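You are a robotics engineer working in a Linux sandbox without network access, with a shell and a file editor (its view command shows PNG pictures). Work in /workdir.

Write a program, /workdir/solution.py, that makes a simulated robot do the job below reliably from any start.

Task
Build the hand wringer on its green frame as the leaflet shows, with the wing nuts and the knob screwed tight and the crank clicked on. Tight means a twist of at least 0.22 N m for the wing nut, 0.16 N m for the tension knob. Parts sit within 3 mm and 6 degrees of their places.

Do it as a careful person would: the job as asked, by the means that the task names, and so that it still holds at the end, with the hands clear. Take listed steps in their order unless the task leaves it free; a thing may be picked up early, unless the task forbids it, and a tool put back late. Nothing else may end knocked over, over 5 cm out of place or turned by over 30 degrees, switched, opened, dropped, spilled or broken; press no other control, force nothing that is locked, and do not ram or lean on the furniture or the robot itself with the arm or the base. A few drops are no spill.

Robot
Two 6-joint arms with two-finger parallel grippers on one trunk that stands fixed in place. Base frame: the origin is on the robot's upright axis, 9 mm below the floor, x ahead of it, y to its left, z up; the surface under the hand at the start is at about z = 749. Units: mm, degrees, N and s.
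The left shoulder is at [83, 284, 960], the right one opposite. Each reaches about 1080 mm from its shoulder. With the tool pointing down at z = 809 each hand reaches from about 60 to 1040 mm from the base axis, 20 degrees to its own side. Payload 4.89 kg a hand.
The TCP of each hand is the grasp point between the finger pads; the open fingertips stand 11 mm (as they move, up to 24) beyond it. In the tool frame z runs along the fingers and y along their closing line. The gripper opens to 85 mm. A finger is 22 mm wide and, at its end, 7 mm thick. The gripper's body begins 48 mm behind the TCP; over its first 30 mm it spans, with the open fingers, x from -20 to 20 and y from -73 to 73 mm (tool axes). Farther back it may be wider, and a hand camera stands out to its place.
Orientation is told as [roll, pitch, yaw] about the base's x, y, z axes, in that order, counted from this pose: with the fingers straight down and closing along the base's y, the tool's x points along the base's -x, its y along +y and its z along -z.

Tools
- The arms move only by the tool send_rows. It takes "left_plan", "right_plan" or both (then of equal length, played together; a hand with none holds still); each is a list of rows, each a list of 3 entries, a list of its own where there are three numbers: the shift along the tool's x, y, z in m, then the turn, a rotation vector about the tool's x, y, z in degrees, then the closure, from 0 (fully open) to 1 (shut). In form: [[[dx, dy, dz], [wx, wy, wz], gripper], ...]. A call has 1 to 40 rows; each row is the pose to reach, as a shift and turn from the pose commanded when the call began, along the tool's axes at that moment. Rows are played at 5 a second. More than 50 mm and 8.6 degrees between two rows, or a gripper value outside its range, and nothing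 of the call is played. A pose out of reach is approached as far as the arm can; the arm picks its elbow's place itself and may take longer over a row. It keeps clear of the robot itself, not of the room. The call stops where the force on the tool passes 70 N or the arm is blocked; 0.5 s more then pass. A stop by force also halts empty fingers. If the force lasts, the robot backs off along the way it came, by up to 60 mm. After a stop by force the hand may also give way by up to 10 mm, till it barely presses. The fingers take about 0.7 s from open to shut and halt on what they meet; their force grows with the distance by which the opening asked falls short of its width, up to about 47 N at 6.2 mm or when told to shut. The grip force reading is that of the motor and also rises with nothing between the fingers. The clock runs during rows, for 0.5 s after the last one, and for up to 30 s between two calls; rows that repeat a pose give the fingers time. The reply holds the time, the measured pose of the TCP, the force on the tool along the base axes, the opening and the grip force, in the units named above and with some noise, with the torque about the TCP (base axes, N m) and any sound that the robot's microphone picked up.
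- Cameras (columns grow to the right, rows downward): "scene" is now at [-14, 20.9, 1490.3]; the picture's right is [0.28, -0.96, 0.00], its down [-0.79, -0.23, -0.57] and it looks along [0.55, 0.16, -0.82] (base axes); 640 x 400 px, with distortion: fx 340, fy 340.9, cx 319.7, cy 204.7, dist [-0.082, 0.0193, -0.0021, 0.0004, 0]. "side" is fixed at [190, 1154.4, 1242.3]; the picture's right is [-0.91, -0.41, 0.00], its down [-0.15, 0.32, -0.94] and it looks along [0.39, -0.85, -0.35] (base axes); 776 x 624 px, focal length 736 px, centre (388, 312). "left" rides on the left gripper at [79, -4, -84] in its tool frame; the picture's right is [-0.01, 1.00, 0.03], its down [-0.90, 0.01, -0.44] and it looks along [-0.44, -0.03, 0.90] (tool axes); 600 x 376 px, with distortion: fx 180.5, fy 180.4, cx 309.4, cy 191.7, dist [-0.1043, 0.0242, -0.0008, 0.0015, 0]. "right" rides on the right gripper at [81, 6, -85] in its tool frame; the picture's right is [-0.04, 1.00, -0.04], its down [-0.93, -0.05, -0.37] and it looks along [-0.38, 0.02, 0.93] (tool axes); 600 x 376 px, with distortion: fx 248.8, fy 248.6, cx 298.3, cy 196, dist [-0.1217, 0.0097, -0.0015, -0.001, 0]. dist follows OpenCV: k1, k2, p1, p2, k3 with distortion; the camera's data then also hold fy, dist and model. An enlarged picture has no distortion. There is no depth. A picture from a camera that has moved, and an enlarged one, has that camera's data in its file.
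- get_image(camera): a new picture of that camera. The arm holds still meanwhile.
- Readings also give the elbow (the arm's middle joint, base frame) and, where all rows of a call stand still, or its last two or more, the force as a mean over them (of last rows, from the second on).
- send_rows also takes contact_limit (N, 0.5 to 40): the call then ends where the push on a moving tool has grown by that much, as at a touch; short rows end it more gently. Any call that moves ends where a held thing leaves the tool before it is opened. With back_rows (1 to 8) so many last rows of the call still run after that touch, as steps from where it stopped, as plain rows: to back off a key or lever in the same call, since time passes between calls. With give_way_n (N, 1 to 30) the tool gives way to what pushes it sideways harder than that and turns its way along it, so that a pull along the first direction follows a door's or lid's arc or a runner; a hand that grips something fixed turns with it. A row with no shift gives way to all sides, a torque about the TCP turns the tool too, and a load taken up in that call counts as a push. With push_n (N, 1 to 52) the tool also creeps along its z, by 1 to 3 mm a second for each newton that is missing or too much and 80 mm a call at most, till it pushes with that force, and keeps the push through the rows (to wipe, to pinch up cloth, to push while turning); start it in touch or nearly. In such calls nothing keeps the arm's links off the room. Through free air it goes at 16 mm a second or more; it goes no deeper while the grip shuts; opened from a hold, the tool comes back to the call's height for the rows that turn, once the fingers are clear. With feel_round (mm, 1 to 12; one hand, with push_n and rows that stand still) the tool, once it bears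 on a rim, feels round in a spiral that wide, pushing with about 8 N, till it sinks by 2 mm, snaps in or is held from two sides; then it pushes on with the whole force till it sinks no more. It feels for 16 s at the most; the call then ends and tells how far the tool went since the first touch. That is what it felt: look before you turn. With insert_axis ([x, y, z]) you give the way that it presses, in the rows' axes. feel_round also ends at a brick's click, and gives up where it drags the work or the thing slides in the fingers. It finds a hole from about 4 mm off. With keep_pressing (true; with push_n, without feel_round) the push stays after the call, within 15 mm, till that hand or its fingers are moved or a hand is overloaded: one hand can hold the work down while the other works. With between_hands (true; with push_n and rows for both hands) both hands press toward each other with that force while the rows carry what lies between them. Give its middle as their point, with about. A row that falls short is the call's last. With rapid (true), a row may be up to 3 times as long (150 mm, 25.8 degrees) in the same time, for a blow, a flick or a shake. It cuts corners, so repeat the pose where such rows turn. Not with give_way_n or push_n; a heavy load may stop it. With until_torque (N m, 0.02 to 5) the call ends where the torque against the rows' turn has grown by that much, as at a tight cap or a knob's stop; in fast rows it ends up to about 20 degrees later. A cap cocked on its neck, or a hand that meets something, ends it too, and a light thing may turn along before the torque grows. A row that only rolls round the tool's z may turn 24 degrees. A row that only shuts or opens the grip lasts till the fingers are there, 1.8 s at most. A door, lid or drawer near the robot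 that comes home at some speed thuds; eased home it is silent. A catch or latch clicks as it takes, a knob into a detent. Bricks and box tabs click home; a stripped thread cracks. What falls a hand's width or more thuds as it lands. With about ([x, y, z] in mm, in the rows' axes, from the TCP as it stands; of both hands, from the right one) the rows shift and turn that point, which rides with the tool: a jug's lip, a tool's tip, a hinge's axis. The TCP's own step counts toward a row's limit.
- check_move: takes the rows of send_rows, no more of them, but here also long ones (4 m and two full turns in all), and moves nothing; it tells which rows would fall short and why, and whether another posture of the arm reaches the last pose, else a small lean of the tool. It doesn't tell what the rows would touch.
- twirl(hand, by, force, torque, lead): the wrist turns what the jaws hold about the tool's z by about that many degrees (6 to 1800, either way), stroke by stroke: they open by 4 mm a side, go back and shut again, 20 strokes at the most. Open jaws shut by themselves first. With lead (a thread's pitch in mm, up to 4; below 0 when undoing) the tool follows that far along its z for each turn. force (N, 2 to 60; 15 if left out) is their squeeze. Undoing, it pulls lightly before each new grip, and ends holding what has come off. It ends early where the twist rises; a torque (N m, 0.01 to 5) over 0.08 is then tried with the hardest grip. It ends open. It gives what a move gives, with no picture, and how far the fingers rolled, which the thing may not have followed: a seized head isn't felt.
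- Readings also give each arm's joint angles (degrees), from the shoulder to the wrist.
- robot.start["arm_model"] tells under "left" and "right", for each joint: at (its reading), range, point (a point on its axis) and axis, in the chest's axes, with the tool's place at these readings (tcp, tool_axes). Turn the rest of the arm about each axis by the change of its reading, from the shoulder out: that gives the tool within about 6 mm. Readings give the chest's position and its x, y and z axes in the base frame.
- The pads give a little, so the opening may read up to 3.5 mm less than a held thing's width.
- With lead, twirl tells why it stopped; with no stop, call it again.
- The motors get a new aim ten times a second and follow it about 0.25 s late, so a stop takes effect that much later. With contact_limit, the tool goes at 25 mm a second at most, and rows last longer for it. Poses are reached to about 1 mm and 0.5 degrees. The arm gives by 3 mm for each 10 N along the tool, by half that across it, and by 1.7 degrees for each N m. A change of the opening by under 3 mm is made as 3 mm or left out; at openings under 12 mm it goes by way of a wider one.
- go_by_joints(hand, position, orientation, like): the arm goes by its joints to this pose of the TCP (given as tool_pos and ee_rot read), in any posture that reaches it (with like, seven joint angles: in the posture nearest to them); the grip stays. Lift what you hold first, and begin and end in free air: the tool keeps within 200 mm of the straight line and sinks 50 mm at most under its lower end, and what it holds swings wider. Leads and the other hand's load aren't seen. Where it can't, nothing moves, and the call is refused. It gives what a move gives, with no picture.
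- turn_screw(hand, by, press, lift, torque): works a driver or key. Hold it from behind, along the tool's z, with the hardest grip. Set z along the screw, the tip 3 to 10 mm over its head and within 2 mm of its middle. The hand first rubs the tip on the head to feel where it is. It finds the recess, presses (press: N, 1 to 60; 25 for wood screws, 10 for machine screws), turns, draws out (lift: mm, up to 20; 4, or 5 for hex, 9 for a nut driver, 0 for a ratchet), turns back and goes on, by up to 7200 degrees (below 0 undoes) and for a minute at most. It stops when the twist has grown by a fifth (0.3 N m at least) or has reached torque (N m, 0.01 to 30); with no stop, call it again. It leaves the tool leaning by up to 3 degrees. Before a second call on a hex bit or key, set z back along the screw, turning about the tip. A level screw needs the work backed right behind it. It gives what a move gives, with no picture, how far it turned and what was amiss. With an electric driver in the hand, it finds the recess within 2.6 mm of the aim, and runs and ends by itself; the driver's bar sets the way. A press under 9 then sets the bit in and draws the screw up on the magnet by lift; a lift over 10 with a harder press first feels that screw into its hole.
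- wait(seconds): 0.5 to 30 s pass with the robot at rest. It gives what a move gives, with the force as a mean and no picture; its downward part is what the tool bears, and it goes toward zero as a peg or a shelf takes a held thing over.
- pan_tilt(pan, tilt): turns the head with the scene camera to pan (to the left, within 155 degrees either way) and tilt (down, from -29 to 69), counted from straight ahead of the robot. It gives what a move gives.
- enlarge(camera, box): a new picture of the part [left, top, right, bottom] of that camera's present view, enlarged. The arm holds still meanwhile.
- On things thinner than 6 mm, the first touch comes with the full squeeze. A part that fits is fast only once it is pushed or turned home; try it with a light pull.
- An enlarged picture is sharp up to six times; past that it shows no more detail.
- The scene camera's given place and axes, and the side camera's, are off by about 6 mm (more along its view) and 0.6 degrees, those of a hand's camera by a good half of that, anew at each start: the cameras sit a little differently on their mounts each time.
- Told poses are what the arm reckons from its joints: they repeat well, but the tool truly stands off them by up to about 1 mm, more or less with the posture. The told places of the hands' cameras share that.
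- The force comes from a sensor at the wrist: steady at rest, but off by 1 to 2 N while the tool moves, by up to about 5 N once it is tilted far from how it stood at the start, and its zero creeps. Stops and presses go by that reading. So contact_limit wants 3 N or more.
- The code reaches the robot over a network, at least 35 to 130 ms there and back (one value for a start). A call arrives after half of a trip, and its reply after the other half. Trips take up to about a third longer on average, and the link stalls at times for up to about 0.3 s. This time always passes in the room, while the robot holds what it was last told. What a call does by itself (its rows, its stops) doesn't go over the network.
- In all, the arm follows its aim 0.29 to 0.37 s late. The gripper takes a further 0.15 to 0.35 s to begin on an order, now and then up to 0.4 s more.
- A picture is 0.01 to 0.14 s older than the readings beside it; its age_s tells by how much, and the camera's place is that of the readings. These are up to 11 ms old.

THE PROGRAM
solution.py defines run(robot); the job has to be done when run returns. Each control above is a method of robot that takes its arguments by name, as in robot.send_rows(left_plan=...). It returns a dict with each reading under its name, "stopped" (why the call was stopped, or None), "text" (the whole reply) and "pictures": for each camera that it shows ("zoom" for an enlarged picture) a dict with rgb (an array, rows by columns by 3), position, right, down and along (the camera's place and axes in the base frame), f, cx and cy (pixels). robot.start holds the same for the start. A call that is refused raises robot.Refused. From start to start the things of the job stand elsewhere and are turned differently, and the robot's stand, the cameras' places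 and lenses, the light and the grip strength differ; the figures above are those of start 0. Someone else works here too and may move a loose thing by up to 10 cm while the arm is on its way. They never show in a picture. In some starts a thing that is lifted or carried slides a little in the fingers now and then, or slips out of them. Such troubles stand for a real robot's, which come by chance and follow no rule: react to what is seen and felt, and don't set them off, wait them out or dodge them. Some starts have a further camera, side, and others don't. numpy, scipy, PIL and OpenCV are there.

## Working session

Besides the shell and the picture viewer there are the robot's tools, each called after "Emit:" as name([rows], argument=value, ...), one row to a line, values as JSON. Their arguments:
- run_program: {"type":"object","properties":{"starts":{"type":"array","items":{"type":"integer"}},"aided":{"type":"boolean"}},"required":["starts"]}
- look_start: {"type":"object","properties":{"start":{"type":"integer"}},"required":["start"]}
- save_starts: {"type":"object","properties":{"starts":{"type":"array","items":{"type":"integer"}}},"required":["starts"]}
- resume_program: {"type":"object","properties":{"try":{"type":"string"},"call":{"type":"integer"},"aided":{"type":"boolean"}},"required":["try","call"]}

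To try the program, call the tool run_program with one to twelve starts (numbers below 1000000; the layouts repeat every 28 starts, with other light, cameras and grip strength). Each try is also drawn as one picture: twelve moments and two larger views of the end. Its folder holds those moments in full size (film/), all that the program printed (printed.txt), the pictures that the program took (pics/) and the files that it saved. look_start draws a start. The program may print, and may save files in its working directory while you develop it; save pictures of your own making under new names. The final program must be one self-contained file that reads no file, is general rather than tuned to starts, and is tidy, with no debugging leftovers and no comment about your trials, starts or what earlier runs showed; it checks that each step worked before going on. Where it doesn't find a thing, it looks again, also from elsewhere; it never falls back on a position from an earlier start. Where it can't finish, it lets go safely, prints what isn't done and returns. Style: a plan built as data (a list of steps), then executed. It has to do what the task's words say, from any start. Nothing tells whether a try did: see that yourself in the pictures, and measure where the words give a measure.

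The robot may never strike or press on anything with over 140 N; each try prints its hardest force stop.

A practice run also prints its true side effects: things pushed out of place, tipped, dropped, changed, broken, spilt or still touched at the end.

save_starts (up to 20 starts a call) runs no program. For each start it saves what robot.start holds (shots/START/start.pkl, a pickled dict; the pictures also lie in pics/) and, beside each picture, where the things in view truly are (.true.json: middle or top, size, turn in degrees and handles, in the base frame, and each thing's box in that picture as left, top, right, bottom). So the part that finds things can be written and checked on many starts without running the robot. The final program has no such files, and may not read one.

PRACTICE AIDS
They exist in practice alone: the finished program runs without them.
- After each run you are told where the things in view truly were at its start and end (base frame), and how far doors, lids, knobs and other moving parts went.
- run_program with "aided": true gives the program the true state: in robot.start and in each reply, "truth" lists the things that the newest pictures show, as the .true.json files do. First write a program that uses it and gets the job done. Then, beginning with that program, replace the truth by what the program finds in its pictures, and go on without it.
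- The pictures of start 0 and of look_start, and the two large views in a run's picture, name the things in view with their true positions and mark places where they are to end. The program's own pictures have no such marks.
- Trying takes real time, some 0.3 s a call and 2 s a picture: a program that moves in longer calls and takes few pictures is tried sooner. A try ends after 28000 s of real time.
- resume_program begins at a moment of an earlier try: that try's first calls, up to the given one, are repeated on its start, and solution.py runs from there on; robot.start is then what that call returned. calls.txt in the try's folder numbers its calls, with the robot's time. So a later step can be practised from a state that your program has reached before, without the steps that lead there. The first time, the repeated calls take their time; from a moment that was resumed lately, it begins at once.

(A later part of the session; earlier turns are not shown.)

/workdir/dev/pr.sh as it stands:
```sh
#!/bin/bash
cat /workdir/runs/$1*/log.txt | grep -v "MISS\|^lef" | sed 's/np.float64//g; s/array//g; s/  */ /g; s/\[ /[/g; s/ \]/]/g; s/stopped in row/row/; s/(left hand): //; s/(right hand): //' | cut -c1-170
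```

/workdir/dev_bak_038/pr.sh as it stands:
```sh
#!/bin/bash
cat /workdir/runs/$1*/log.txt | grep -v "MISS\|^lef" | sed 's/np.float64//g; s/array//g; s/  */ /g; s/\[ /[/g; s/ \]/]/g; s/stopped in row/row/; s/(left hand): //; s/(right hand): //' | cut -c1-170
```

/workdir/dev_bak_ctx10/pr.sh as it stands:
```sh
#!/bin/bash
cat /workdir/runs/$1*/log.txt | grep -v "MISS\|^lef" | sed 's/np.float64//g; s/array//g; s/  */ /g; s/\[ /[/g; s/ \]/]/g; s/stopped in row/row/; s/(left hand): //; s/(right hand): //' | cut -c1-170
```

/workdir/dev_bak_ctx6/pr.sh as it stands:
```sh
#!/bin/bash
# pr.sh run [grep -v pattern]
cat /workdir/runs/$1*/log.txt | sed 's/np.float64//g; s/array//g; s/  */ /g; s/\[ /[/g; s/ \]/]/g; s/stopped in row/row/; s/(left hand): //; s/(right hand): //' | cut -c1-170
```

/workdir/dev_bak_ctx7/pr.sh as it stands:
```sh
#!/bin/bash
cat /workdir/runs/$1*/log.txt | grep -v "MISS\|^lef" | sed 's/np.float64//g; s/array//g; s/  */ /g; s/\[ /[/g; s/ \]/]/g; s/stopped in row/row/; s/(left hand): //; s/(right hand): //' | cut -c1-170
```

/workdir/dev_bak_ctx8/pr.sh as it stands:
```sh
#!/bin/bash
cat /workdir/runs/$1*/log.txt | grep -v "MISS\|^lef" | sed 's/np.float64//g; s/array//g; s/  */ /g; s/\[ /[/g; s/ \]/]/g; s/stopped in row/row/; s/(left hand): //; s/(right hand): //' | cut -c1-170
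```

```bash
cd /workdir/dev && cat p3_robot.py; sed -n 14,45p p5_world.py
```

```text
# ---------------------------------------------------------------- the arms and cameras

class Trouble(Exception):
    """Something did not go as it should; the step looks again and retries."""


class Missing(Trouble):
    """A part is nowhere to be seen."""


DOWN = turn(y=180)
SCATTER = np.diag([0.3, 0.3, 0.3, 0.2, 0.2, 0.2]) ** 2


def upright_tool(x, y, z, yaw=0.0):
    return shift(x, y, z) @ turn(z=yaw) @ DOWN


def between(A, B, length=40.0, angle=7.5):
    """Poses in even steps from A (left out) to B."""
    d = six_of(inv(A) @ B)
    n = max(1, math.ceil(np.linalg.norm(d[:3]) / length), math.ceil(np.linalg.norm(d[3:]) / angle))
    return [A @ motion(d * k / n) for k in range(1, n + 1)]


def enlarged(robot, camera, view, points, margin):
    """An enlarged picture of the part of the view that holds the points."""
    near = np.atleast_2d(points)
    near = near[(near - view.pose[:3, 3]) @ view.pose[:3, 2] > 25]
    size = np.array([view.width, view.height], float)
    uv = np.clip(view.project(near), 0, size) if len(near) else np.array([[0, 0], size])
    pad = margin * view.scale(near.mean(0)) if len(near) else 0
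    half = size / 2 * np.clip(((np.ptp(uv, axis=0) + 2 * pad) / size).max(), 1 / 6, 1)
    if half[0] > 0.42 * size[0]:
        return robot.get_image(camera=camera)["pictures"][camera]
    middle = np.clip((uv.min(0) + uv.max(0)) / 2, half, size - half)
    return robot.enlarge(camera=camera, box=[int(v) for v in np.r_[middle - half, middle + half]])["pictures"]["zoom"]


class Arm:
    def __init__(self, robot, name):
        self.robot, self.name = robot, name
        self.side = 1 if name == "left" else -1
        model = robot.start["arm_model"][name]
        point, axis = np.array(model["point"]) + robot.start["chest position"], np.array(model["axis"])
        across, wrist = axis[1], point[6] + axis[6] * ((point[5] - point[6]) @ axis[6])
        self.shoulder = np.r_[point[0, :2], point[1, 2]]
        self.upper, self.fore, self.knuckle = (np.linalg.norm(np.cross(b - a, across)) for a, b in
                                               ((point[1], point[3]), (point[3], point[4]), (point[4], wrist)))
        self.offset = (wrist - point[0]) @ across
        self.hand = np.linalg.norm(np.array(model["tcp"]) + robot.start["chest position"] - wrist)
        self.sense = -np.sign(axis[6] @ (np.array(model["tcp"]) + robot.start["chest position"] - wrist))
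        self.closure, self.load = 0.0, None
        self.barred = []          # places beyond which the wrist did not get
        self.leeway = 0           # by how much it may go beyond what is easy for it
        self.read(robot.start)
        self.aim, self.doubt = self.pose, 0.05 * SCATTER
        self.view = Picture(robot.start["pictures"][name])
        self.told_mount = inv(self.pose) @ self.view.pose
        self.mount = self.told_mount.copy()

    def read(self, reply):
        self.pose = shift(*reply[self.name + "_tool_pos"])
        self.pose[:3, :3] = Rotation.from_euler("xyz", reply[self.name + "_ee_rot"], degrees=True).as_matrix() @ DOWN[:3, :3]
        self.gap = reply[self.name + "_finger_gap"]
        self.force = np.array(reply[self.name + "_contact_force"])
        self.torque = np.array(reply[self.name + "_wrist_torque"])
        self.spin = self.sense * reply[self.name + "_joint angles"][-1]
        self.reply = reply
        return reply

    def posture(self, tool):
        """For a pose of the tool: the arm's heading, the wrist's spin and points along the arm's last links,
        or None where the arm cannot take it with ease."""
        z = tool[:3, 2]
        wrist = tool[:3, 3] - self.hand * z
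        span = wrist - self.shoulder
        if math.hypot(*span[:2]) < abs(self.offset) + 60 or (wrist[0] < 230 - self.leeway and abs(wrist[1]) < 300) \
                or any(np.linalg.norm(wrist - point) < 45 - self.leeway for point in self.barred):
            return None
        course = math.atan2(span[1], span[0]) - math.asin(self.offset / math.hypot(*span[:2]))
        ahead = np.array([math.cos(course), math.sin(course), 0])
        across = np.array([-ahead[1], ahead[0], 0])
        if abs(z @ across) > 0.93 + self.leeway / 3000:
            return None
        link = unit(np.cross(z, across))
        knuckle = wrist - self.knuckle * link
        r, h = (knuckle - self.shoulder) @ ahead, knuckle[2] - self.shoulder[2]
        cosine = (r * r + h * h - self.upper ** 2 - self.fore ** 2) / (2 * self.upper * self.fore)
        if not -0.88 - self.leeway / 3000 < cosine < 0.975 + min(self.leeway, 45) / 3000:
            return None
        bend = math.acos(cosine)
        lean = math.atan2(r, h) - math.atan2(self.fore * math.sin(bend), self.upper + self.fore * cosine)
        pitch = math.degrees(lean + bend + math.atan2(link[2], link @ ahead))
        spin = math.degrees(math.atan2(-np.cross(link, tool[:3, 0]) @ -z, -link @ tool[:3, 0]))
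        if not -55 < pitch < 262:
            return None
        elbow = self.shoulder + self.upper * (math.sin(lean) * ahead + math.cos(lean) * Z)
        forearm = knuckle - self.offset * across
        outward = -np.sign(self.offset) * across
        links = ((wrist + 45 * z, wrist - 20 * z), (wrist, knuckle - 20 * link), (knuckle, forearm + 25 * outward), (forearm, elbow))
        links = np.vstack([np.linspace(a, b, 2 + int(np.linalg.norm(a - b) / 35)) for a, b in links])
        if np.linalg.norm(links[:, :2] - self.shoulder[:2] * [1, -1], axis=1).min() < 300 - self.leeway:
            return None
        return math.degrees(course), spin, links

    def reckon(self, aim, doubt=0.0, at_rest=True):
        """Rows count from the commanded pose, which is not told: it is tracked, and drawn toward the measured one."""
        step = inv(self.aim) @ aim
        carry = np.kron(np.eye(2), step[:3, :3].T)
        carry[:3, 3:] = step[:3, :3].T @ np.cross(np.radians(step[:3, 3]), np.eye(3))
        self.aim, self.doubt = aim, carry @ self.doubt @ carry.T + (doubt + 0.003) * SCATTER
        miss = six_of(inv(aim) @ self.pose)
        if np.linalg.norm(miss[:3]) > 12: say("  MISS", self.robot._n, miss, at_rest, self.force, self.reply[self.name + "_joint angles"])      # dev
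        if at_rest and np.linalg.norm(self.force[:2]) < 4 and abs(self.force[2]) < 9:
            if miss @ np.linalg.solve(self.doubt + SCATTER, miss) > 40:
                self.doubt += 20 * SCATTER
            gain = self.doubt @ np.linalg.inv(self.doubt + SCATTER)
            self.aim, self.doubt = aim @ motion(gain @ miss), self.doubt - gain @ self.doubt

    def halted(self, expected):
        """Whether the last call stopped early, as it might. Any other stop is trouble, and so is a load that is gone."""
        stopped = self.reply["stopped"] or ""
        if self.load and (self.gap < self.load.gap - 4 or "left the tool" in stopped):
            say("  SLIP", self.robot._n, stopped[:60], self.gap, self.load.gap, self.pose[:3, 3], self.pose[:3, 3] - self.load.thing.centre)      # dev
            raise Trouble("the %s slipped from the fingers" % self.load.thing.kind.name)
        if stopped and not expected:
            raise Trouble(stopped)
        return bool(stopped)

    def follow(self, poses, gap=None, settle=0, **stops):
        """Plays the poses, as rows; returns whether one of the stops ended them."""
        if gap is not None:
            self.closure = float(np.clip(1 - gap / FULL_GAP, 0, 1))
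        poses = list(poses) + [poses[-1]] * settle
        while poses:
            back, rows = inv(self.aim), []
            for pose in poses[:40]:
                d = six_of(back @ pose)
                if np.linalg.norm(d[3:]) > 165:
                    break
                rows.append([(d[:3] / 1000).tolist(), d[3:].tolist(), self.closure])
            if self.read(self.robot.send_rows(**{self.name + "_plan": rows}, **stops))["stopped"]:
                line = [T for a, b in zip([self.aim] + poses, poses[:len(rows)]) for T in between(a, b, 0.5, 0.5)]
                self.reckon(min(line, key=lambda T: sum(apart(T, self.pose))), 2)
            else:
                self.reckon(poses[len(rows) - 1], at_rest=len(rows) == len(poses))
            if self.halted(stops):
                return True
            if sum(apart(self.pose, poses[len(rows) - 1])) > 40:
                self.barred.append(self.pose[:3, 3] - self.hand * self.pose[:3, 2])
                self.reckon(self.pose, 2)
                raise Trouble("the %s arm fell short" % self.name)
            poses = poses[len(rows):]
            if poses:
                poses = between(self.aim, poses[0], 48, 8.4) + poses[1:]
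        return False

    def move(self, goal, length=40.0, angle=7.5, **options):
        return self.follow(between(self.aim, goal, length, angle), **options)

    def settle_at(self, goal):
        """Goes gently to a nearby pose, exactly if it is in free air."""
        for _ in range(3):
            if self.move(goal, 5, 2, settle=1, contact_limit=12) or apart(self.pose, goal)[0] < 0.7:
                break

    def feel_to(self, goal, limit=6.0, length=3.0):
        """Goes straight to the pose, slowly; returns whether the tool met something on the way."""
        return self.move(goal, length, 1.5, contact_limit=limit)

    def roll(self, angle, step=22.5, pitch=0.0, **stops):
        """Turns the tool about its own axis, along a thread of that pitch; returns whether a stop ended the turn."""
        count = max(1, math.ceil(abs(angle) / step))
        for turns in np.array_split(np.full(count, angle / count), math.ceil(count / 40)):
            before = self.spin
            rows = [[[0, 0, pitch * a / 360e3], [0, 0, a], self.closure] for a in turns.cumsum().tolist()]
            stopped = self.read(self.robot.send_rows(**{self.name + "_plan": rows}, **stops))["stopped"]
            done = before - self.spin if stopped else turns.sum()
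            self.reckon(self.aim @ shift(z=pitch * done / 360) @ turn(z=done), 2 if stopped else 0)
            if self.halted(stops):
                return True
        return False

    def retreat(self, length=50):
        """Draws the hand back along its fingers, as far as the arm goes with ease."""
        poses = between(self.aim, self.aim @ shift(z=-length), 15)
        self.follow(poses[:2] + list(itertools.takewhile(self.posture, poses[2:])), settle=1)

    def set_gap(self, gap):
        self.follow([self.aim], gap)

    def look(self, points, margin=12.0):
        self.view.pose = self.pose @ self.mount
        data = enlarged(self.robot, self.name, self.view, points, margin)
        tool = camera_pose(data) @ inv(self.told_mount)
        return Picture(data, tool @ self.mount, tool)

    def screen(self, picture):
        return gripper(round(min(max(self.gap, 0), FULL_GAP)), False), picture.tool
        return apply(self.pose, self.kind.shape.corners)

    @property
    def centre(self):
        return apply(self.pose, self.kind.shape.centre)


@dataclass
class Load:
    thing: Thing
    grasp: Grasp
    pose: np.ndarray          # of the thing, in the tool's axes
    gap: float = 0.0

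    def tool_at(self, pose):
        """The tool's pose that brings the thing to this pose."""
        spin = heading((self.grasp.pose @ self.pose)[:3, 0]) if self.thing.kind.round else 0
        return pose @ turn(z=spin) @ inv(self.pose)


def lifted(pose, height):
    return shift(z=height) @ pose


def backed(tool, length):
    return tool @ shift(z=-length)


def lean_and_yaw(tool):
    """The tool's orientation as a lean from straight down, after a turn about the upright."""
    axis = np.cross(-Z, tool[:3, 2])
    lean = unit(axis) * math.degrees(math.atan2(np.linalg.norm(axis), -tool[2, 2]))
```

```bash
cd /workdir/dev && ls ../runs/041_start257/ | grep -i "guides"; cat t_guide.py; for r in 259 264; do echo "=== $r"; ./pr.sh 041_start$r | awk '/^DONE/{buf=""} {buf=buf"\n"$0} END{print buf}' | grep -v "best pose" | cut -c1-170 | head -40; done
```

```text
d166_guides_white_roller.jpg
d272_guides_dark_bearing_block.jpg
d345_guides_pressure_bar.jpg
guides.pkl
# pose_in_guides on pairs of saved seat checks that followed trouble
exec(open('lib.py').read())
print(CRANK.shape.radius,GUARD.shape.radius)
for R in sorted(r for n in sys.argv[1:] for r in glob.glob(f'/workdir/runs/{n}*')):
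    run=R.split('/')[-1]; C=[c for c in cases(run)]; used=-9
    for i,(a,b) in enumerate(zip(C,C[1:])):
        if a['what']==b['what'] and a['what'] in('seated','gauge') and a['gap']>80 and b['gap']>80 and i>used+1:
            used=i; k=KA[a['kind']]; F=[T for n,T,s in a['things'] if n=='frame'][0]
            step=min((s for s in PLAN if s.kind is k),key=lambda s:np.linalg.norm((F@s.seat-a['before'])[:2,3])); seat=F@step.seat; t0=time.time()
            pose,sup=pose_in_guides([casepic(c)[0] for c in (a,b)],step,seat,[(KA[n].shape,T) for n,T,s in a['things']])
            w=type('W',(),{'robot':type('R',(),{'_truth':b['truth']})})
            print(run[-3:],a['n'],k.name,round(sup,2),six_of(inv(seat)@pose).round(1),is_home(step,inv(seat)@pose),truth(w,Thing(k,pose),pose),round(time.time()-t0))
=== 259

DONE grey roller 141 368.4 393 56
 locate white roller left 0.84 [0.21 0.48 0.45 -0. 0. -0.03]
 grip False 45.6 46 [0. 0.48 -0.74 -0.05 0.22 -0.18] [0.4 0.3 1.4]
 locate white roller left 0.75 [0.22 0.36 0.13 0.01 -0. -0.13]
 DROP 149 white roller 0.0 [759.1 551.2 830.1] [-2.99 1.12 54.99]
Fitting the white roller: let drop.
 sightings white roller [((0.62), [759.0, 551.0]), ((0.62), [759.0, 551.0]), ((0.62), [759.0, 551.0]), ((0.59), [761.0, 551.0]), ((0.51), [773.0, 546.0])]
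 inspect white roller 0.85 0.65 [760.79 551.24 774.53] [-0. 0. 1.] TRUE[2.1 -7.1 0.4]
 locate white roller left 0.83 [-0.09 0.52 0.51 -0. -0. -0.02]
 grip False 45.1 46 [-0.06 -0.21 0.24 0.09 -0.01 0.02] [0.6 -0.3 2.2]
 locate white roller left 0.79 [-0.36 0.05 0.07 0. -0. 0.01]
== white roller left 1.0 release at 0.0
 DROP 171 white roller 0.0 [735.1 128.4 1054.8] [-24.99 -422.62 279.69]
Fitting the white roller: let drop.
 in guides 0.28 [-0.13 -3.63 27.19 -1.42 16.48 -0.76] TRUE[221.7 -65.7 -129.5]
 sightings white roller [((0.58), [958.0, 57.0]), ((0.58), [958.0, 57.0]), ((0.58), [958.0, 57.0]), ((0.58), [958.0, 57.0]), ((0.54), [981.0, 54.0])]
 inspect white roller 0.8 0.58 [959.43 57.55 767.3] [0. 0.01 1.] TRUE[-1.2 2.4 -1.7]
Fitting the white roller: there is no room to take the white roller.
 sightings white roller [((0.59), [958.0, 58.0]), ((0.59), [958.0, 58.0]), ((0.59), [958.0, 58.0]), ((0.59), [958.0, 58.0]), ((0.55), [946.0, 59.0])]
 inspect white roller 0.82 0.63 [959.36 57.7 767.25] [0. 0.01 1.] TRUE[-1.1 2.2 -1.6]
Fitting the white roller: there is no room to take the white roller.
 sightings white roller [((0.6), [957.0, 58.0]), ((0.6), [958.0, 58.0]), ((0.6), [958.0, 58.0]), ((0.6), [958.0, 58.0]), ((0.6), [957.0, 58.0])]
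 inspect white roller 0.81 0.58 [959.54 57.59 767.02] [0. 0.01 1.] TRUE[-1.3 2.4 -1.3]
Fitting the white roller: there is no room to take the white roller.
 sightings white roller [((0.6), [958.0, 58.0]), ((0.6), [958.0, 58.0]), ((0.6), [958.0, 58.0]), ((0.6), [958.0, 58.0]), ((0.56), [946.0, 59.0])]
 inspect white roller 0.81 0.64 [959.41 57.57 767.] [0. 0.01 1.] TRUE[-1.2 2.3 -1.4]
Fitting the white roller: there is no room to take the white roller.
 sightings white roller [((0.6), [958.0, 58.0]), ((0.6), [958.0, 58.0]), ((0.6), [958.0, 58.0]), ((0.6), [958.0, 58.0]), ((0.56), [946.0, 59.0])]
 inspect white roller 0.8 0.58 [959.45 57.57 766.97] [0. 0.01 1.] TRUE[-1.3 2.4 -1.3]
Fitting the white roller: there is no room to take the white roller.
 sightings white roller [((0.6), [957.0, 58.0]), ((0.6), [957.0, 58.0]), ((0.6), [957.0, 58.0]), ((0.6), [957.0, 58.0]), ((0.6), [957.0, 58.0])]
 inspect white roller 0.82 0.64 [959.38 57.49 766.89] [0. 0.01 1.] TRUE[-1.2 2.4 -1.3]
Fitting the white roller: there is no room to take the white roller.
 sightings white roller [((0.6), [958.0, 58.0]), ((0.6), [958.0, 58.0]), ((0.6), [957.0, 58.0]), ((0.6), [958.0, 58.0]), ((0.6), [958.0, 58.0])]
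 inspect white roller 0.81 0.63 [959.27 57.68 767.28] [0. 0.01 1.] TRUE[-1.1 2.2 -1.7]
Fitting the white roller: there is no room to take the white roller.
 sightings white roller [((0.6), [958.0, 58.0]), ((0.6), [958.0, 58.0]), ((0.6), [958.0, 58.0]), ((0.6), [958.0, 58.0]), ((0.6), [957.0, 58.0])]
 inspect white roller 0.82 0.63 [959.48 57.53 767.05] [0. 0.01 1.] TRUE[-1.3 2.4 -1.5]
Fitting the white roller: there is no room to take the white roller.
=== 264

DONE coil spring 271 644.5 651 90
 locate pressure bar left 0.94 [-3.53 -0.42 -0.18 0.01 0. 0.61]
 grip True 43.2 30 [-0.07 0.18 -16.19 -0.11 -0.03 0.02] [-1. -1.4 1.9]
Fitting the pressure bar: the fingers did not close on the pressure bar.
 sightings pressure bar [((0.67), [747.0, 480.0]), ((0.58), [727.0, 264.0])]
 inspect pressure bar 0.92 0.65 [747.44 479.71 754.35] [0. 0. 1.] TRUE[0.6 0.3 1.6]
 locate pressure bar left 0.95 [0.12 -0.27 -0.24 0.01 -0. -0.23]
 grip False 30.0 30 [0.06 -0.11 0.24 0.01 0.08 0.18] [-0.1 -0.5 -0.3]
 locate pressure bar left 0.83 [-0.52 -1.47 -0.45 -0.01 -0. -0.13]
== pressure bar left 1.0 release at 0.0
 DROP 299 pressure bar 0.0 [708.1 483.8 938.4] [-41.03 4.68 184.73]
Fitting the pressure bar: let drop.
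 sightings pressure bar [((0.69), [746.0, 473.0]), ((0.58), [726.0, 263.0]), ((0.57), [727.0, 274.0])]
 inspect pressure bar 0.93 0.65 [745.19 472.27 754.37] [-0. -0. 1.] TRUE[0.8 0.7 1.6]
 locate pressure bar left 0.96 [0.44 -0.7 -0.23 0.01 0. -0.33]
 grip False 30.0 30 [0.03 0.06 -0.15 -0. -0.01 0.18] [-0.4 -0.4 -0.3]
 locate pressure bar left 0.85 [-0.34 -2.01 -0.55 -0. -0. -0.2]
 DROP 319 pressure bar 0.0 [705.8 474.2 819.1] [-42.1 1.91 65.51]
Fitting the pressure bar: let drop.
 sightings pressure bar [((0.68), [745.0, 473.0]), ((0.59), [727.0, 264.0])]
 inspect pressure bar 0.92 0.65 [744.95 472.44 754.45] [0. -0. 1.] TRUE[1.1 0.6 1.6]
 locate pressure bar left 0.93 [0.67 -0.59 -0.26 0.01 -0. -0.29]
 grip False 30.0 30 [-0.12 -0.2 -0.3 0.1 -0.01 0.07] [-0.9 -0.6 0.8]
 locate pressure bar left 0.82 [-0.7 -1.76 -0.47 0. -0. -0.27]
== pressure bar left 1.0 release at 0.0
 HEARD 339 thud
 DROP 340 pressure bar 0.0 [667.4 271.2 1058.2] [-79.9 -201.13 304.48]
Fitting the pressure bar: let drop.
 in guides 0.33 [0.79 0.03 1.89 0.03 -7.81 0.12] TRUE[103.3 39.9 -106.6]
 sightings pressure bar [((0.53), [767.0, 287.0]), ((0.4), [726.0, 206.0]), ((0.38), [818.0, 266.0]), ((0.17), [818.0, 259.0]), ((0.14), [743.0, 477.0])]
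 inspect pressure bar 0.61 0.36 [728.18 286.9 753.34] [0.45 -0.02 0.89] TRUE[39.8 -17.9 75.7]
 inspect pressure bar 0.64 0.5 [723.18 224.03 749.41] [0.34 0.01 0.94] TRUE[44.8 45. 79.6]
 inspect pressure bar 0.23 0.28 [792.04 264.08 754.77] [-0. 0. 1.] TRUE[-24. 4.9 74.2]
 sightings pressure bar [((0.44), [722.0, 212.0]), ((0.44), [722.0, 206.0]), ((0.4), [729.0, 253.0]), ((0.37), [808.0, 270.0]), ((0.13), [722.0, 416.0])]
 inspect pressure bar 0.52 0.39 [724.54 250.58 752.42] [0.5 0.04 0.86] TRUE[43.5 18.4 76.6]
 sightings pressure bar [((0.54), [722.0, 214.0]), ((0.53), [722.0, 203.0]), ((0.52), [760.0, 291.0]), ((0.5), [767.0, 288.0]), ((0.44), [722.0, 239.0])]
 sightings pressure bar [((0.51), [716.0, 214.0]), ((0.51), [716.0, 214.0]), ((0.43), [798.0, 274.0]), ((0.42), [798.0, 274.0]), ((0.42), [800.0, 273.0])]
 sightings pressure bar [((0.64), [723.0, 234.0]), ((0.61), [722.0, 217.0]), ((0.49), [788.0, 294.0]), ((0.26), [723.0, 343.0]), ((0.23), [723.0, 358.0])]
 sightings pressure bar [((0.62), [724.0, 242.0]), ((0.62), [723.0, 234.0]), ((0.45), [777.0, 302.0]), ((0.43), [788.0, 295.0]), ((0.24), [731.0, 350.0])]
```

View /workdir/runs/041_start257/d345_guides_pressure_bar.jpg

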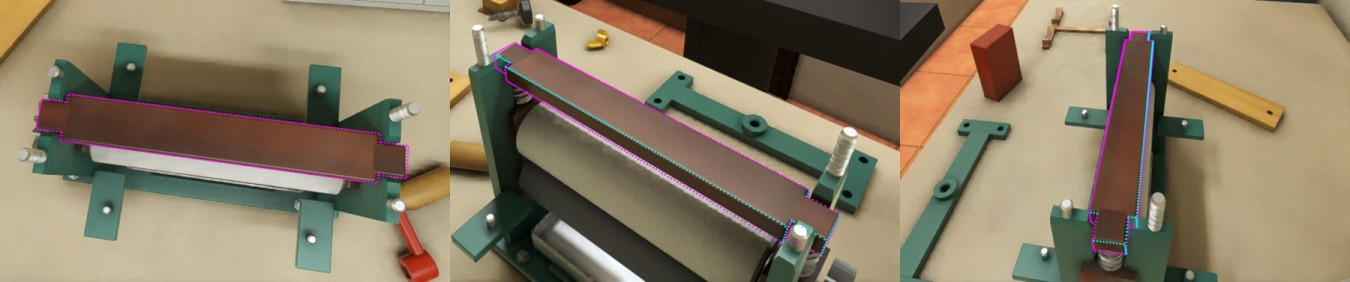

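```bash
cd /workdir/dev && cat p2_parts.py | sed -n 1,272p
```

```text
# ---------------------------------------------------------------- the gripper

X, Y, Z = np.eye(3)
FULL_GAP = 85.0


def fingertip(gap):
    """How far the fingertips stand beyond the TCP at this opening."""
    return math.sqrt(57.5 ** 2 - (37 - (FULL_GAP - gap) / 2) ** 2) - 33


def slab(half, outline):
    return np.array([(x, y, z) for y, z in outline for x in pm(half)], float)


@functools.lru_cache(None)
def gripper(gap, whole=True):
    """The gripper in the tool's axes, at an opening of whole millimetres; if whole, with its wrist and camera."""
    y, t = gap / 2, fingertip(gap)
    swing = math.asin(37 / 57.5) - math.asin((37 - (FULL_GAP - gap) / 2) / 57.5)
    ky = 30.6 + 31.5 * math.cos(swing) + 3.75 * math.sin(swing)
    kz = -83.5 + 31.5 * math.sin(swing) - 3.75 * math.cos(swing)
    finger = [box(pm(11), (y, y + 7), (t - 37.5, t)),
              slab(7.5, [(y + 7, t - 4), (y + 12.5, t - 6), (y + 13, t - 38), (y + 7, t - 38)]),
              slab(13.5, [(y + 7, t - 42), (y + 28, t - 44), (y + 31, t - 49), (ky + 6, kz), (ky, kz - 6), (ky - 6, kz)]),
              slab(19.5, [(y + 2, t - 43), (y + 8, t - 38), (y + 14, t - 44), (19, -82), (8, -77)]),
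              slab(7, [(25, -90), (ky, kz - 6), (ky, kz + 6), (25, -78)])]
    body = [np.vstack([box(pm(17), pm(24), (-60,)), lathe([(39, -100), (39, -145)], sides=12)]), box(pm(17), pm(20), (-60, -50.5)),
            lathe([(41, -145), (41, -200)], sides=12), box((-55, -30), pm(25), (-130, -85)),
            apply(shift(86, 0, -94) @ turn(y=-25), box(pm(19), pm(21), pm(17))), box((35, 80), pm(8), (-130, -98))]
    return Shape(mirrored(finger, 1) + (body if whole else body[:2]), step=5.0)


PADS = Shape(mirrored([box((9.4, 9.5), (45.3, 50.7), (-25, 10.1))], 1),      # the open pads' grey sides and far edges
             [(box(pm(9.5), (side * 42.4,), (-25, 10.1))[[0, 1, 3, 1]], -side * Y) for side in (1, -1)], step=1.5)


@dataclass(eq=False)
class Grasp:
    pose: np.ndarray      # of the tool, in the part's axes
    width: float
    cost: float = 0.0
    slack: float = 13.0   # how much wider the fingers open

    @property
    def opening(self):
        return min(FULL_GAP, self.width + self.slack)

    def narrow(self):
        return replace(self, slack=7.0)


ALL_ROUND = tuple(range(-180, 180, 15))


def pinches(points, closing, width, beyond, tilts=(0,), approach=-Z):
    """Grasps that close through one of the points and whose fingertips reach so far beyond it; the tool is
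    tilted about the closing line, and either way round. Earlier points and depths are the better ones."""
    found = []
    for (i, point), (j, depth), tilt in itertools.product(enumerate(points), enumerate(beyond), tilts):
        z = turn(*closing * tilt)[:3, :3] @ approach
        T = shift(*(point + z * (depth - fingertip(width))))
        T[:3, :3] = np.c_[np.cross(closing, z), closing, z]
        found += [Grasp(T @ turn(z=spin), width, 0.5 * i + j + abs(tilt) / 15) for spin in (0, 180)]
    return found


def along(ys, z):
    return [(0, y, z) for y in ys]


# ---------------------------------------------------------------- the wringer
# The frame's axes: x across it, y along the rollers toward the gears, z up from the table under its middle.

POST_Y, POST_TOP, SLOT_FLOOR, STUD_TOP = 105.0, 198.0, 58.0, 226.3
GREY_AXIS, WHITE_AXIS, BRIDGE_TOP, BOSS_TOP, BAR_TOP = 82.0, 127.5, 210.0, 218.0, 191.0
STUDS = ((-26.0, POST_Y), (26.0, -POST_Y))


def rim(radius, at, axis=2, side=1):
    return lathe([(radius, 0)], at, axis, 16), side * np.eye(3)[axis]


def peg(radius, bottom, top, x=0.0, y=0.0, chamfer=1.2):
    return lathe([(radius, bottom), (radius, top - chamfer), (radius - chamfer, top)], (x, y, 0), sides=16)


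def frame_shape():
    post = np.vstack([box((10.5, 36), (100, 110), (SLOT_FLOOR, POST_TOP - 5)), box((13.5, 36), (101.5, 108.5), (POST_TOP,))])
    solids = mirrored([post, box((30.2, 83.8), (73.2, 99.8), (73, 80)), peg(3.5, 80, 91.3, 60, 82)], 0, 1)
    solids += mirrored([box(pm(36), (100, 110), (8, SLOT_FLOOR)), box(pm(19.8), (88, 91), (8, 12))], 1)
    solids += mirrored([box((28, 31), pm(59.8), (8, 12)), box((32.8, 36.6), (110, 149), (50, 60)),
                        box((24, 32.8), (110, 117), (50, 59))], 0)
    solids += [box(pm(44.6), (-121.8, 150.5), (0, 8)), box(pm(36.6), (110, 149), (8, 50)),
               box(pm(36.6), (149, 152.3), (50, 60.5))]
    for x, y in STUDS:
        solids += [peg(4, POST_TOP, STUD_TOP, x, y, 1.0), peg(3.85, POST_TOP, 208.3, -x, y)]
    return Shape(solids, step=3.0)


def bearing_solids():
    horn = np.vstack([box((10.3, 18), (5.7, 11.7), (14,)), box((11.8, 18), (7.1, 11.7), (23,))])
    return [box(pm(10), pm(5.7), (0, 14))] + mirrored([box(pm(18), (5.7, 11.7), (0, 14))], 1) + mirrored([horn], 0, 1)


def roller_solids():
    return [lathe([(21, -91.5), (23, -89.5), (23, 89.5), (21, 91.5)], axis=1, sides=32),
            lathe([(9.9, -120.5), (9.9, 120.5)], axis=1), lathe([(25.8, 120.5), (25.8, 132.5)], axis=1)]


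def pan_outline(inset, z):
    corner = np.array([(19.9, 79.9, z)]) + (6 - inset) * np.array([X, unit(X + Y), Y])
    return np.vstack([corner, corner[::-1] * [-1, 1, 1], corner * [-1, -1, 1], corner[::-1] * [1, -1, 1]])


def nut_solids():
    outline = ((6, 1.8), (11.5, 1.8), (19.8, 12), (19.8, 21.3), (12.8, 21.3), (6, 10))
    return [lathe([(9, 0), (9, 11)])] + mirrored([np.array([(x, y, z) for x, z in outline for y in pm(1.8)])], 0)


def knob_solids():
    head = lathe([(10.2, 44.6), (19.1, 48.4), (19.1, 59), (17.6, 60.5)], sides=36)
    lobes = 1 + 0.04 * np.cos(6 * np.arctan2(head[:, 1:2], head[:, :1])) * [1, 1, 0]
    return [head * lobes, lathe([(4, 0), (4.9, 1), (4.9, 44.6)], sides=16)]


def leaflet_shape():
    lean = turn(y=30)
    cells = [box((0,), (y, y + 134.4), (z, z + 87))[[0, 1, 3, 2]] for y in (-201.6, -67.2, 67.2) for z in (8, 95, 182)]
    return Shape([apply(lean, box((0, 2), pm(210), (0, 297)))], [(apply(lean, cell), -lean[:3, 0]) for cell in cells], step=6.0)


def spins(step, height=0.0):
    """Turns about z in these steps; with a height, also those of a part of that height turned upside down."""
    flips = [UPRIGHT] + [shift(z=height) @ turn(y=180)] * bool(height)
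    return [flip @ turn(z=angle) for flip in flips for angle in range(0, 360, step)]


UPRIGHT = np.eye(4)


@dataclass(eq=False)
class Kind:
    name: str
    paints: str                   # of its solids, in order; the last one is for all the rest
    shape: Shape
    detail: Shape = None          # its shape with inner walls or coils, where only these tell how it lies
    count: int = 1
    twins: tuple = (UPRIGHT,)     # turns that leave it the same
    faces: tuple = (UPRIGHT,)     # turns from its own axes to the ways in which it lies; it is set down on the first
    tumbled: tuple = ()           # further ways in which it may come to lie
    toppling: tuple = ()          # leans from which it topples onto the first face
    holds: tuple = ()             # grasps with which it is fitted
    others: tuple = ()            # further grasps, to move it or to turn it over on the table
    raised: float = 0.0           # how far above the table it is kept
    round: bool = False           # whether its turn about its own z is of no account
    play: float = 90.0            # how far a round thing may be turned against the fingers that take it
    ragged: float = 0.0           # the share of its outline that shows no edge
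    wrench: Grasp = None          # the grasp with which it is screwed down
    pitch: float = 0.0

    def __post_init__(self):
        self.detail = self.detail or self.shape
        self.faces = [self.resting(face, self.raised) for face in self.faces]
        self.tumbled = [self.resting(face, 0) for face in self.tumbled]
        self.toppling = [self.resting(face, 0) for face in self.toppling]

    def resting(self, face, height):
        x, y, _ = apply(face, self.shape.centre)
        return shift(-x, -y, height - apply(face, self.shape.corners)[:, 2].min()) @ face


LITTLE = (0, -15, 15)
SLIGHT = LITTLE + (-30, 30)
HALFWAY = (-45, 45, -37, 37, -53, 53)

FRAME = Kind("frame", "green", frame_shape())
UPPER_FRAME = Shape([solid for solid in FRAME.shape.solids if solid[:, 2].max() > 15], step=6.0)
PAN = Kind(
    "drip pan", "steel", Shape([np.vstack([pan_outline(0, 0), pan_outline(0, 21.7)])], [(pan_outline(2, 21.7), Z)]),
    detail=Shape([box(pm(23.9), pm(83.9), (0, 2))] + mirrored([box((23.9, 25.9), pm(82), (0, 21.7))], 0)
                 + mirrored([box(pm(22), (83.9, 85.9), (0, 21.7))], 1)),
    twins=spins(180), tumbled=[turn(x=180), turn(x=90), turn(y=90)],
    holds=pinches(along((22, 10, 35), 15), X, 52, (6,), LITTLE),
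    others=pinches(along((0, 45), 15), X, 52, (6,), SLIGHT) + pinches(along((66,), 11), X, 52, (6, 1.5), ALL_ROUND)
    + pinches(along((0, 35), 7), X, 52, (6,), SLIGHT, Z)
    + pinches([(-14, y, 11) for y in (0, 70)], Z, 21.7, (6,), (0,) + HALFWAY, X))
PALE = Kind(
    "pale bearing block", "wood", Shape(bearing_solids(), step=1.0),
    count=2, twins=spins(180), tumbled=[turn(x=90), turn(y=90), turn(x=180)],
    holds=pinches([(0, 0, 9.5)], Y, 23.4, (4.5, 1.5, -0.5), SLIGHT + (-45, 45, -53, 53)),
    others=pinches([(0, 0, 9.5)], Y, 23.4, (4.5, 0), ALL_ROUND) + pinches([(0, 0, 9.5)], X, 36, (4.5, 0), ALL_ROUND))
DARK = Kind(
    "dark bearing block", "brown",
    Shape([solid * [1, 1, -1] + [0, 0, 23] for solid in bearing_solids()] + [peg(5.2, 23, 34, chamfer=2)], step=1.0),
    count=2, twins=spins(180), tumbled=[turn(x=90), turn(y=90), turn(x=126), turn(y=143.4)],
    holds=pinches([(0, 0, 17)], Y, 23.4, (4,), SLIGHT),
    others=pinches([(0, 0, 16)], Y, 23.4, (5, 0), ALL_ROUND) + pinches([(0, 0, 16)], X, 36, (5, 0), ALL_ROUND))
SPRING = Kind(
    "coil spring", "wire", Shape([lathe([(9, 1), (9, 27)])], [rim(6.8, (0, 0, 27)), rim(6.8, (0, 0, 1), side=-1)], step=1.0),
    detail=Shape([lathe([(9, z), (9, z + 3)]) for z in range(0, 26, 5)], step=1.5),
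    count=2, twins=spins(30, 28), tumbled=[turn(x=90)], raised=1.0, round=True, ragged=0.15,
    holds=pinches([(0, 0, 17)], Y, 18.4, (5,), SLIGHT),
    others=pinches([(0, 0, 16)], Y, 18.4, (5, 0, -1.5), ALL_ROUND))
GREY = Kind(
    "grey roller", "grey steel", Shape(roller_solids() + [lathe([(6.3, -139), (6.3, -120.5)], axis=1)]),
    tumbled=[turn(x=0.8)], raised=4.9,
    holds=[grasp for grasp in pinches(along((12, -12), 0), X, 46, (11,), pm(15) + pm(22))      # its near end in view
           if grasp.pose[1, 3] * grasp.pose[1, 0] > 0 < grasp.pose[2, 0]])
WHITE = Kind("white roller", "white steel", Shape(roller_solids()), tumbled=[turn(x=0.8)], raised=4.9, holds=GREY.holds)
BAR = Kind(
    "pressure bar", "brown", Shape([box(pm(14.8), pm(98.4), (0, 12))] + mirrored([box(pm(9.7), (98.4, 115.2), (0, 12))], 1)),
    twins=spins(180, 12), tumbled=[turn(y=90)], toppling=[turn(y=40)],
    holds=pinches(along((0, 20, 40), 7), X, 30, (4.5, 2), LITTLE),
    others=pinches(along((60, 80), 7), X, 30, (4.5, 0), SLIGHT) + pinches([(-8, y, 6) for y in (0, 60)], Z, 12, (4,), (0,), X))
GUARD = Kind(
    "gear guard", "red",
    Shape([box(pm(31.9), (12.4, 14.9), (0, 107.7)), box(pm(29.4), (-14.9, 12.4), (105.2, 107.7))]
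          + mirrored([box((29.4, 31.9), (-14.9, 12.4), (0, 107.7))], 0)),
    tumbled=[turn(x=90), turn(x=-90), turn(y=90), turn(y=-90), turn(x=180)],
    holds=pinches([(0, 3, 97)], X, 64, (8,), SLIGHT),
    others=pinches([(0, 0, 95), (0, 0, 80)], X, 64, (8, 4), ALL_ROUND) + pinches([(-22, 0, 99), (22, 0, 99)], Y, 29.8, (8,), ALL_ROUND))
BRIDGE = Kind(
    "top bridge", "green",
    Shape([box(pm(13.9), pm(93.6), (0, 12)), lathe([(13, 12), (13, 20)])] + mirrored([box(pm(35.9), (93.6, 116.4), (0, 12))], 1),
          [rim(4.75, (x, y, 12)) for x in pm(26) for y in pm(POST_Y)] + [rim(6.6, (0, 0, 20))]),
    twins=spins(180), tumbled=[turn(x=175.6), turn(x=90), turn(y=90)], toppling=[turn(y=40)],
    holds=pinches(along((0, 20, 40), 7), X, 28, (4.5, 2), LITTLE),
    others=pinches(along((60, 75), 7), X, 28, (4.5, 0), SLIGHT) + pinches(along((101,), 6), X, 72, (4, -4.5), ALL_ROUND)
    + pinches(along((25, 60), 5), X, 28, (4.5,), LITTLE, Z) + pinches([(-6, y, 6) for y in pm(30)], Z, 12, (8,), (0,), X))
NUT = Kind(
    "wing nut", "brass", Shape(nut_solids(), [rim(3.9, (0, 0, 0), side=-1), rim(3.9, (0, 0, 11))], step=1.0),
    count=2, twins=spins(180), faces=[UPRIGHT] + [turn(x=90) @ turn(z=roll) for roll in (0, -21, 21)],
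    tumbled=[turn(x=125)], toppling=[turn(x=36)], round=True, play=7,
    holds=pinches([(0, 0, 10.5)], X, 39.8, (1.3, -0.2, -1.9, -3.5), (0,) + HALFWAY),
    others=pinches([(0, 0, 15)], X, 39.8, (2.2, 1), (-118, 118)) + pinches([(0, 0, 19)], X, 39.8, (7,), (-90, 90)),
    wrench=pinches([(0, 0, 16.5)], X, 39.8, (8,))[0], pitch=1.25)
KNOB = Kind(
    "tension knob", "black steel", Shape(knob_solids(), step=1.0),
    twins=spins(60), faces=[turn(x=90) @ turn(z=90), turn(x=90)], tumbled=[turn(x=72), turn(x=180)], round=True,
    holds=[grasp for grasp in pinches([(0, 0, 55)], Y, 38.9, (8,), HALFWAY) if grasp.pose[2, 0] < 0],      # its shaft in view
    others=pinches([(0, 0, 55)], Y, 38.9, (8, -4), ALL_ROUND) + pinches([(0, 0, 30), (0, 0, 15)], Y, 9.8, (4,), ALL_ROUND)
    + pinches([(0, 12, 53.5)], Z, 14, (4,), SLIGHT, -Y),
    wrench=pinches([(0, 0, 55)], Y, 38.9, (12,))[0], pitch=1.5)
BOARD = Kind(
    "feed board", "wood", Shape([box(pm(26), pm(97), (0, 12))], [rim(4.25, (0, y, 12)) for y in pm(82)]),
    count=2, twins=spins(180), tumbled=[turn(y=90)], toppling=[turn(y=40)],
    holds=[grasp for depth, tilts in ((4.5, (0,)), (2.5, pm(15)), (0, pm(30)), (-1.5, pm(37)))
           for grasp in pinches(along((0, 25, -25, 50, -50), 7), X, 52, (depth,), tilts)],
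    others=pinches(along((75,), 7), X, 52, (4.5, 0), SLIGHT) + pinches([(-16, y, 6) for y in (0, *pm(60))], Z, 12, (8,), (0,), X))
CRANK = Kind(
    "crank", "red red wood",
    Shape([lathe([(12.8, -23.5), (12.8, 0)], axis=1), box((0, 65.5), (-21.8, -12.2), pm(4.8)),
           lathe([(8.8, -21.8), (13, -32), (13, -76), (9, -82)], (58, 0, 0), axis=1)],
          [(box(pm(5.85), (0,), pm(5.85))[[0, 1, 3, 2]], Y)], step=1.5),
    tumbled=[turn(y=180)],
    holds=[g for side in (-Z, Z) for g in pinches([(58, -45, 0), (58, -62, 0)], X, 26, (10, 7, 5), SLIGHT, side)],
    others=[g for side in (-Z, Z) for g in pinches([(28, -17, 0)], Y, 9.8, (9, 4), SLIGHT, side)
            + pinches([(0, -12, 0)], Y, 23.5, (8, 4), SLIGHT, side)])
SQUARE = Shape([np.vstack([box(pm(5.5), (-17.3, 0), pm(5.5)), box(pm(4), (-18.8,), pm(4))]),      # the grey roller's end
                lathe([(9.9, 0), (9.9, 3.5)], axis=1)], step=0.7)
STAND = Kind(
    "wooden stand", "wood", Shape([box(pm(26), pm(26), (0, 3.3)), box(pm(20), pm(20), (3.3, 24))]),
    twins=spins(90), faces=[UPRIGHT, turn(x=180)])
CRADLE = Kind("cradle", "wood", Shape([box(pm(20), pm(49), (0, 5))] + mirrored([box(pm(72), (48, 62), (0, 8))], 1)))
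LEAFLET = Kind("leaflet", "print", leaflet_shape())
ROLLERS = (GREY, WHITE)
FACING = (FRAME, LEAFLET)      # these face the robot
LOOSE = (GUARD, BRIDGE, CRANK, BOARD, BAR, GREY, WHITE, PAN, KNOB, STAND, DARK, NUT, PALE, SPRING)
```

```bash
cd /workdir/dev && for r in ../runs/03[4-9]_* ../runs/04*; do n=$(basename $r); [ -f $r/log.txt ] && ./pr.sh $n | grep -B3 "in guides" | grep "Fitting\|in guides" | paste - - | sed "s/Fitting the //" | sed "s/^/${n:0:3}_${n: -3} /" | cut -c1-190; done
```

```text
039_242 drip pan: the drip pan slipped from the fingers.	 in guides 0.89 [1.06 0.66 2.38 -0.05 -5.54 -1.23] TRUE[-0.4 -0.3 0.5]
039_242 drip pan: the drip pan slipped from the fingers.	 in guides 0.16 [-1.33 -0.15 40.86 -1.19 -2.21 -1.3] TRUE[-1.7 -0.7 -35.]
040_246 wing nut: let drop.	 in guides 0.2 [-5.76 3.15 1.84 43.74 -10.81 72.55] TRUE[-75.2 -0.4 -213.2]
040_250 pressure bar: let drop.	 in guides 0.37 [-1.02 -0.03 3.36 0.1 4.54 -0.08] TRUE[-98.7 36.4 -175.3]
040_250 crank: the crank slipped from the fingers.	 in guides 0.15 [-13.79 1.13 -7.06 13.67 -129.67 14.66] 
040_251 pale bearing block: let drop.	 in guides 0.35 [-0.64 0.32 -0.37 1.43 2.12 -0.31] TRUE[170. -42.8 -57.6]
040_252 pale bearing block: let drop.	 in guides 0.35 [0.58 9.55 84.24 17.41 -6.21 1.9] TRUE[-65.9 -31.3 -140.6]
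040_252 pale bearing block: let drop.	 in guides 0.19 [-0.36 0.2 87.79 -0.06 0.21 -2.46] TRUE[23.5 207.6 -86.7]
040_252 dark bearing block: let drop.	 in guides 0.26 [-3.34 3.99 -0.7 11.41 2.43 16.26] TRUE[-185.2 -125.9 -130.7]
040_252 wing nut: let drop.	 in guides 0.13 [-0.77 0.17 5.16 2.65 -0.04 145.47] TRUE[-79.5 -135.7 -214.4]
040_252 wing nut: let drop.	 in guides 0.23 [-1.59 -1.48 -4.67 -21.69 30.68 116.68] TRUE[-157.2 -442.1 -207.4]
040_253 drip pan: the drip pan slipped from the fingers.	 in guides 0.85 [0.73 -0.97 0.25 0.14 -0.12 0.07] TRUE[0.4 0.2 0.4]
040_253 dark bearing block: let drop.	 in guides 0.26 [-5.35 2.27 67.5 6.11 14.51 -6.57] TRUE[-90.2 -194.6 -197.3]
041_256 pressure bar: let drop.	 in guides 0.76 [0.4 0.24 -0.52 -0.12 -3.94 0.14] TRUE[-0. 0.5 -0.1]
041_257 white roller: let drop.	 in guides 0.93 [0.03 -4. -0.4 -0.22 -4.85 0.02] TRUE[-3.3 -0.1 0.3]
041_257 dark bearing block: let drop.	 in guides 0.9 [-0.56 0.52 -0.55 1.14 0.34 -0.89] TRUE[-0.7 -0.1 0.3]
041_257 pressure bar: let drop.	 in guides 0.73 [1.16 -0.13 -0.59 -0.04 -3.7 -0.18] TRUE[-1.3 0.7 -0.5]
041_259 white roller: let drop.	 in guides 0.28 [-0.13 -3.63 27.19 -1.42 16.48 -0.76] TRUE[221.7 -65.7 -129.5]
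041_262 wing nut: the wing nut slipped from the fingers.	 in guides 0.18 [-0.58 0.09 4.54 -0.14 -2.02 154.97] TRUE[-56.3 20. -216.6]
041_263 pale bearing block: let drop.	 in guides 0.94 [0.21 -0.27 -0.43 -0.51 -0.24 -0.33] TRUE[-0.2 -0.2 0.1]
041_263 dark bearing block: let drop.	 in guides 0.92 [-1.26 0.55 -0.16 -0.03 3.41 -0.24] TRUE[0.4 0.3 0.5]
041_263 gear guard: let drop.	 in guides 0.45 [-0.1 2.27 10.62 0.75 -0.65 -2.22] TRUE[-248.4 142.6 -99.3]
041_263 crank: let drop.	 in guides 0.21 [7.19 0.02 -1.98 0.97 66.37 1.07] 
041_264 pressure bar: let drop.	 in guides 0.33 [0.79 0.03 1.89 0.03 -7.81 0.12] TRUE[103.3 39.9 -106.6]
```

```bash
cd /workdir/dev && ./pr.sh 041_start264 | grep -v "best pose\|sightings" | awk '/DONE pale/{c++} c>=2' | head -42 | cut -c1-150; cat ../runs/041_start264/printed.txt | tail -5; ls ../runs/041_start264 | grep -i "white\|grey"
```

```text
DONE pale bearing block 86 221.9 270 46
 locate grey roller left 0.83 [-0.03 -0.21 0.15 0. -0. 0.15]
 grip False 45.6 46 [-0.17 0.16 -0.28 -0.15 0.2 0.2] [-0.2 0.3 -0.1]
 locate grey roller left 0.75 [-0.01 0.11 0.11 0. 0. -0.04]
 DROP 95 grey roller 0.0 [669.2 606.9 834.8] [-12.09 2.12 54.92]
Fitting the grey roller: let drop.
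 inspect grey roller 0.79 0.65 [680.97 604.86 780.39] [-0. 0. 1.] TRUE[2.9 -5.9 0.6]
 locate grey roller left 0.8 [-0.36 0.11 -0.06 0. -0. -0.06]
 grip False 45.6 46 [-0.09 0.15 -0.09 0.07 -0.02 -0.26] [-0.5 -0.6 0.3]
 locate grey roller left 0.74 [0.18 -0.01 -0.17 -0.01 0. 0.07]
== grey roller left 1.0 release at 0.0
 in hand [0.71, 0.71, 0.71, 0.71, 0.71, 0.72] 0.82 [0.3 -0.25 0.75 -0.05 0.26 0.08 -0.03] TRUE[-2.3 -1.7 0.9]
 in hand [0.69, 0.69, 0.69, 0.69, 0.69, 0.69] 0.8 [0.08 0.01 0.01 0.01 -0.05 0.03 -0.02] TRUE[-2.2 -1.4 0.9]
 guide 0.92 [-0.63 -0.07 -0.18 0.01 0. -0.]
 feed True [0.09 0.87 0. -0.19 0.08 -0.04] [0.09 0.87 0.] [-0.1 -0.4 -5.9] None
 let go 58.8 [0. -0.6 -0.7] None
 seated 0.9 0.37 [0.18 -0.04 0.09 0. -0.04 0.08] TRUE[-1.4 -1.4 0.2]
DONE grey roller 125 322.6 359 64
 locate white roller left 0.84 [-0.19 -0.81 -0.13 0. -0. 0.08]
 grip False 45.6 46 [-0.18 0.02 -0.62 -0.23 -0.01 0.12] [0.2 -0.5 -0.1]
 locate white roller left 0.72 [0.21 -0.37 -0.14 -0.01 -0. 0.]
== white roller left 1.0 release at 0.0
 HEARD 133 thud
 DROP 134 white roller 0.0 [680.7 616.9 1059.9] [-6.43 -68.21 279.5]
Fitting the white roller: let drop.
 inspect white roller 0.85 0.65 [731.9 758.79 773.03] [-0. 0.01 1.] TRUE[2.9 -6.6 -1.5]
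 locate white roller left 0.82 [-0.2 -0.45 -0.06 -0. -0. 0.03]
 grip False 45.6 46 [0.19 -0.36 -0.57 -0.1 0.11 -0.01] [-0.1 -0.5 -0.2]
 locate white roller left 0.71 [-0.15 -0.05 -0.37 -0.02 0. 0.04]
== white roller left 1.0 release at 0.0
 in hand [0.52, 0.53, 0.54, 0.53, 0.53, 0.57] 0.67 [-0.05 -0.29 2.38 -0. 4.86 0.05 0.15] TRUE[-1.8 -1.1 -1.8]
 in hand [0.67, 0.65, 0.65, 0.63, 0.68, 0.68] 0.81 [0.19 0.02 -0.28 0.01 1.41 0.04 -0.09] TRUE[-2.1 -1. -1.8]
 guide 0.9 [-0.41 0.01 -0.22 0.01 0. -0.02]
 feed True [0.24 0.62 0.2 0.13 0.12 0.05] [0.24 0.62 0.] [0. -0.3 -5.9] None
 let go 58.8 [-0.4 -0.2 -0.5] None
 seated 0.85 0.75 [-0.7 -0.17 0.05 -0.13 -0.08 0.01] TRUE[-2.4 -0.5 0.7]
DONE white roller 163 409.4 437 78
 locate dark bearing block left 0.9 [0.86 -0.24 0.02 0. 0. 0.86]
 grip False 23.7 23.4 [-0.22 -0.1 0.07 0.11 -0.1 -0.14] [-0.6 -0.5 0.4]
 locate dark bearing block left 0.77 [0.33 0.18 0.13 -0. 0.01 0.09]
== dark bearing block left 0.0 release at 14
 in hand [0.78, 0.75, 0.75, 0.78, 0.78, 0.78] 0.83 [0.39 -0.19 0.13 -0.11 0.04 0.01 -0.23] TRUE[0.2 0.6 0.4]
SKIPPED pressure bar
Not fitted: pressure bar, gear guard, top bridge, wing nut, wing nut, tension knob, feed board, feed board, crank.
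d089_locate_grey_roller.jpg
d093_locate_grey_roller.jpg
d108_inspect_grey_roller.jpg
d110_locate_grey_roller.jpg
d114_locate_grey_roller.jpg
d117_held_grey_roller.jpg
d119_held_grey_roller.jpg
d125_seated_grey_roller.jpg
d127_locate_white_roller.jpg
d131_locate_white_roller.jpg
d147_inspect_white_roller.jpg
d149_locate_white_roller.jpg
d153_locate_white_roller.jpg
d156_held_white_roller.jpg
d158_held_white_roller.jpg
d163_seated_white_roller.jpg
```

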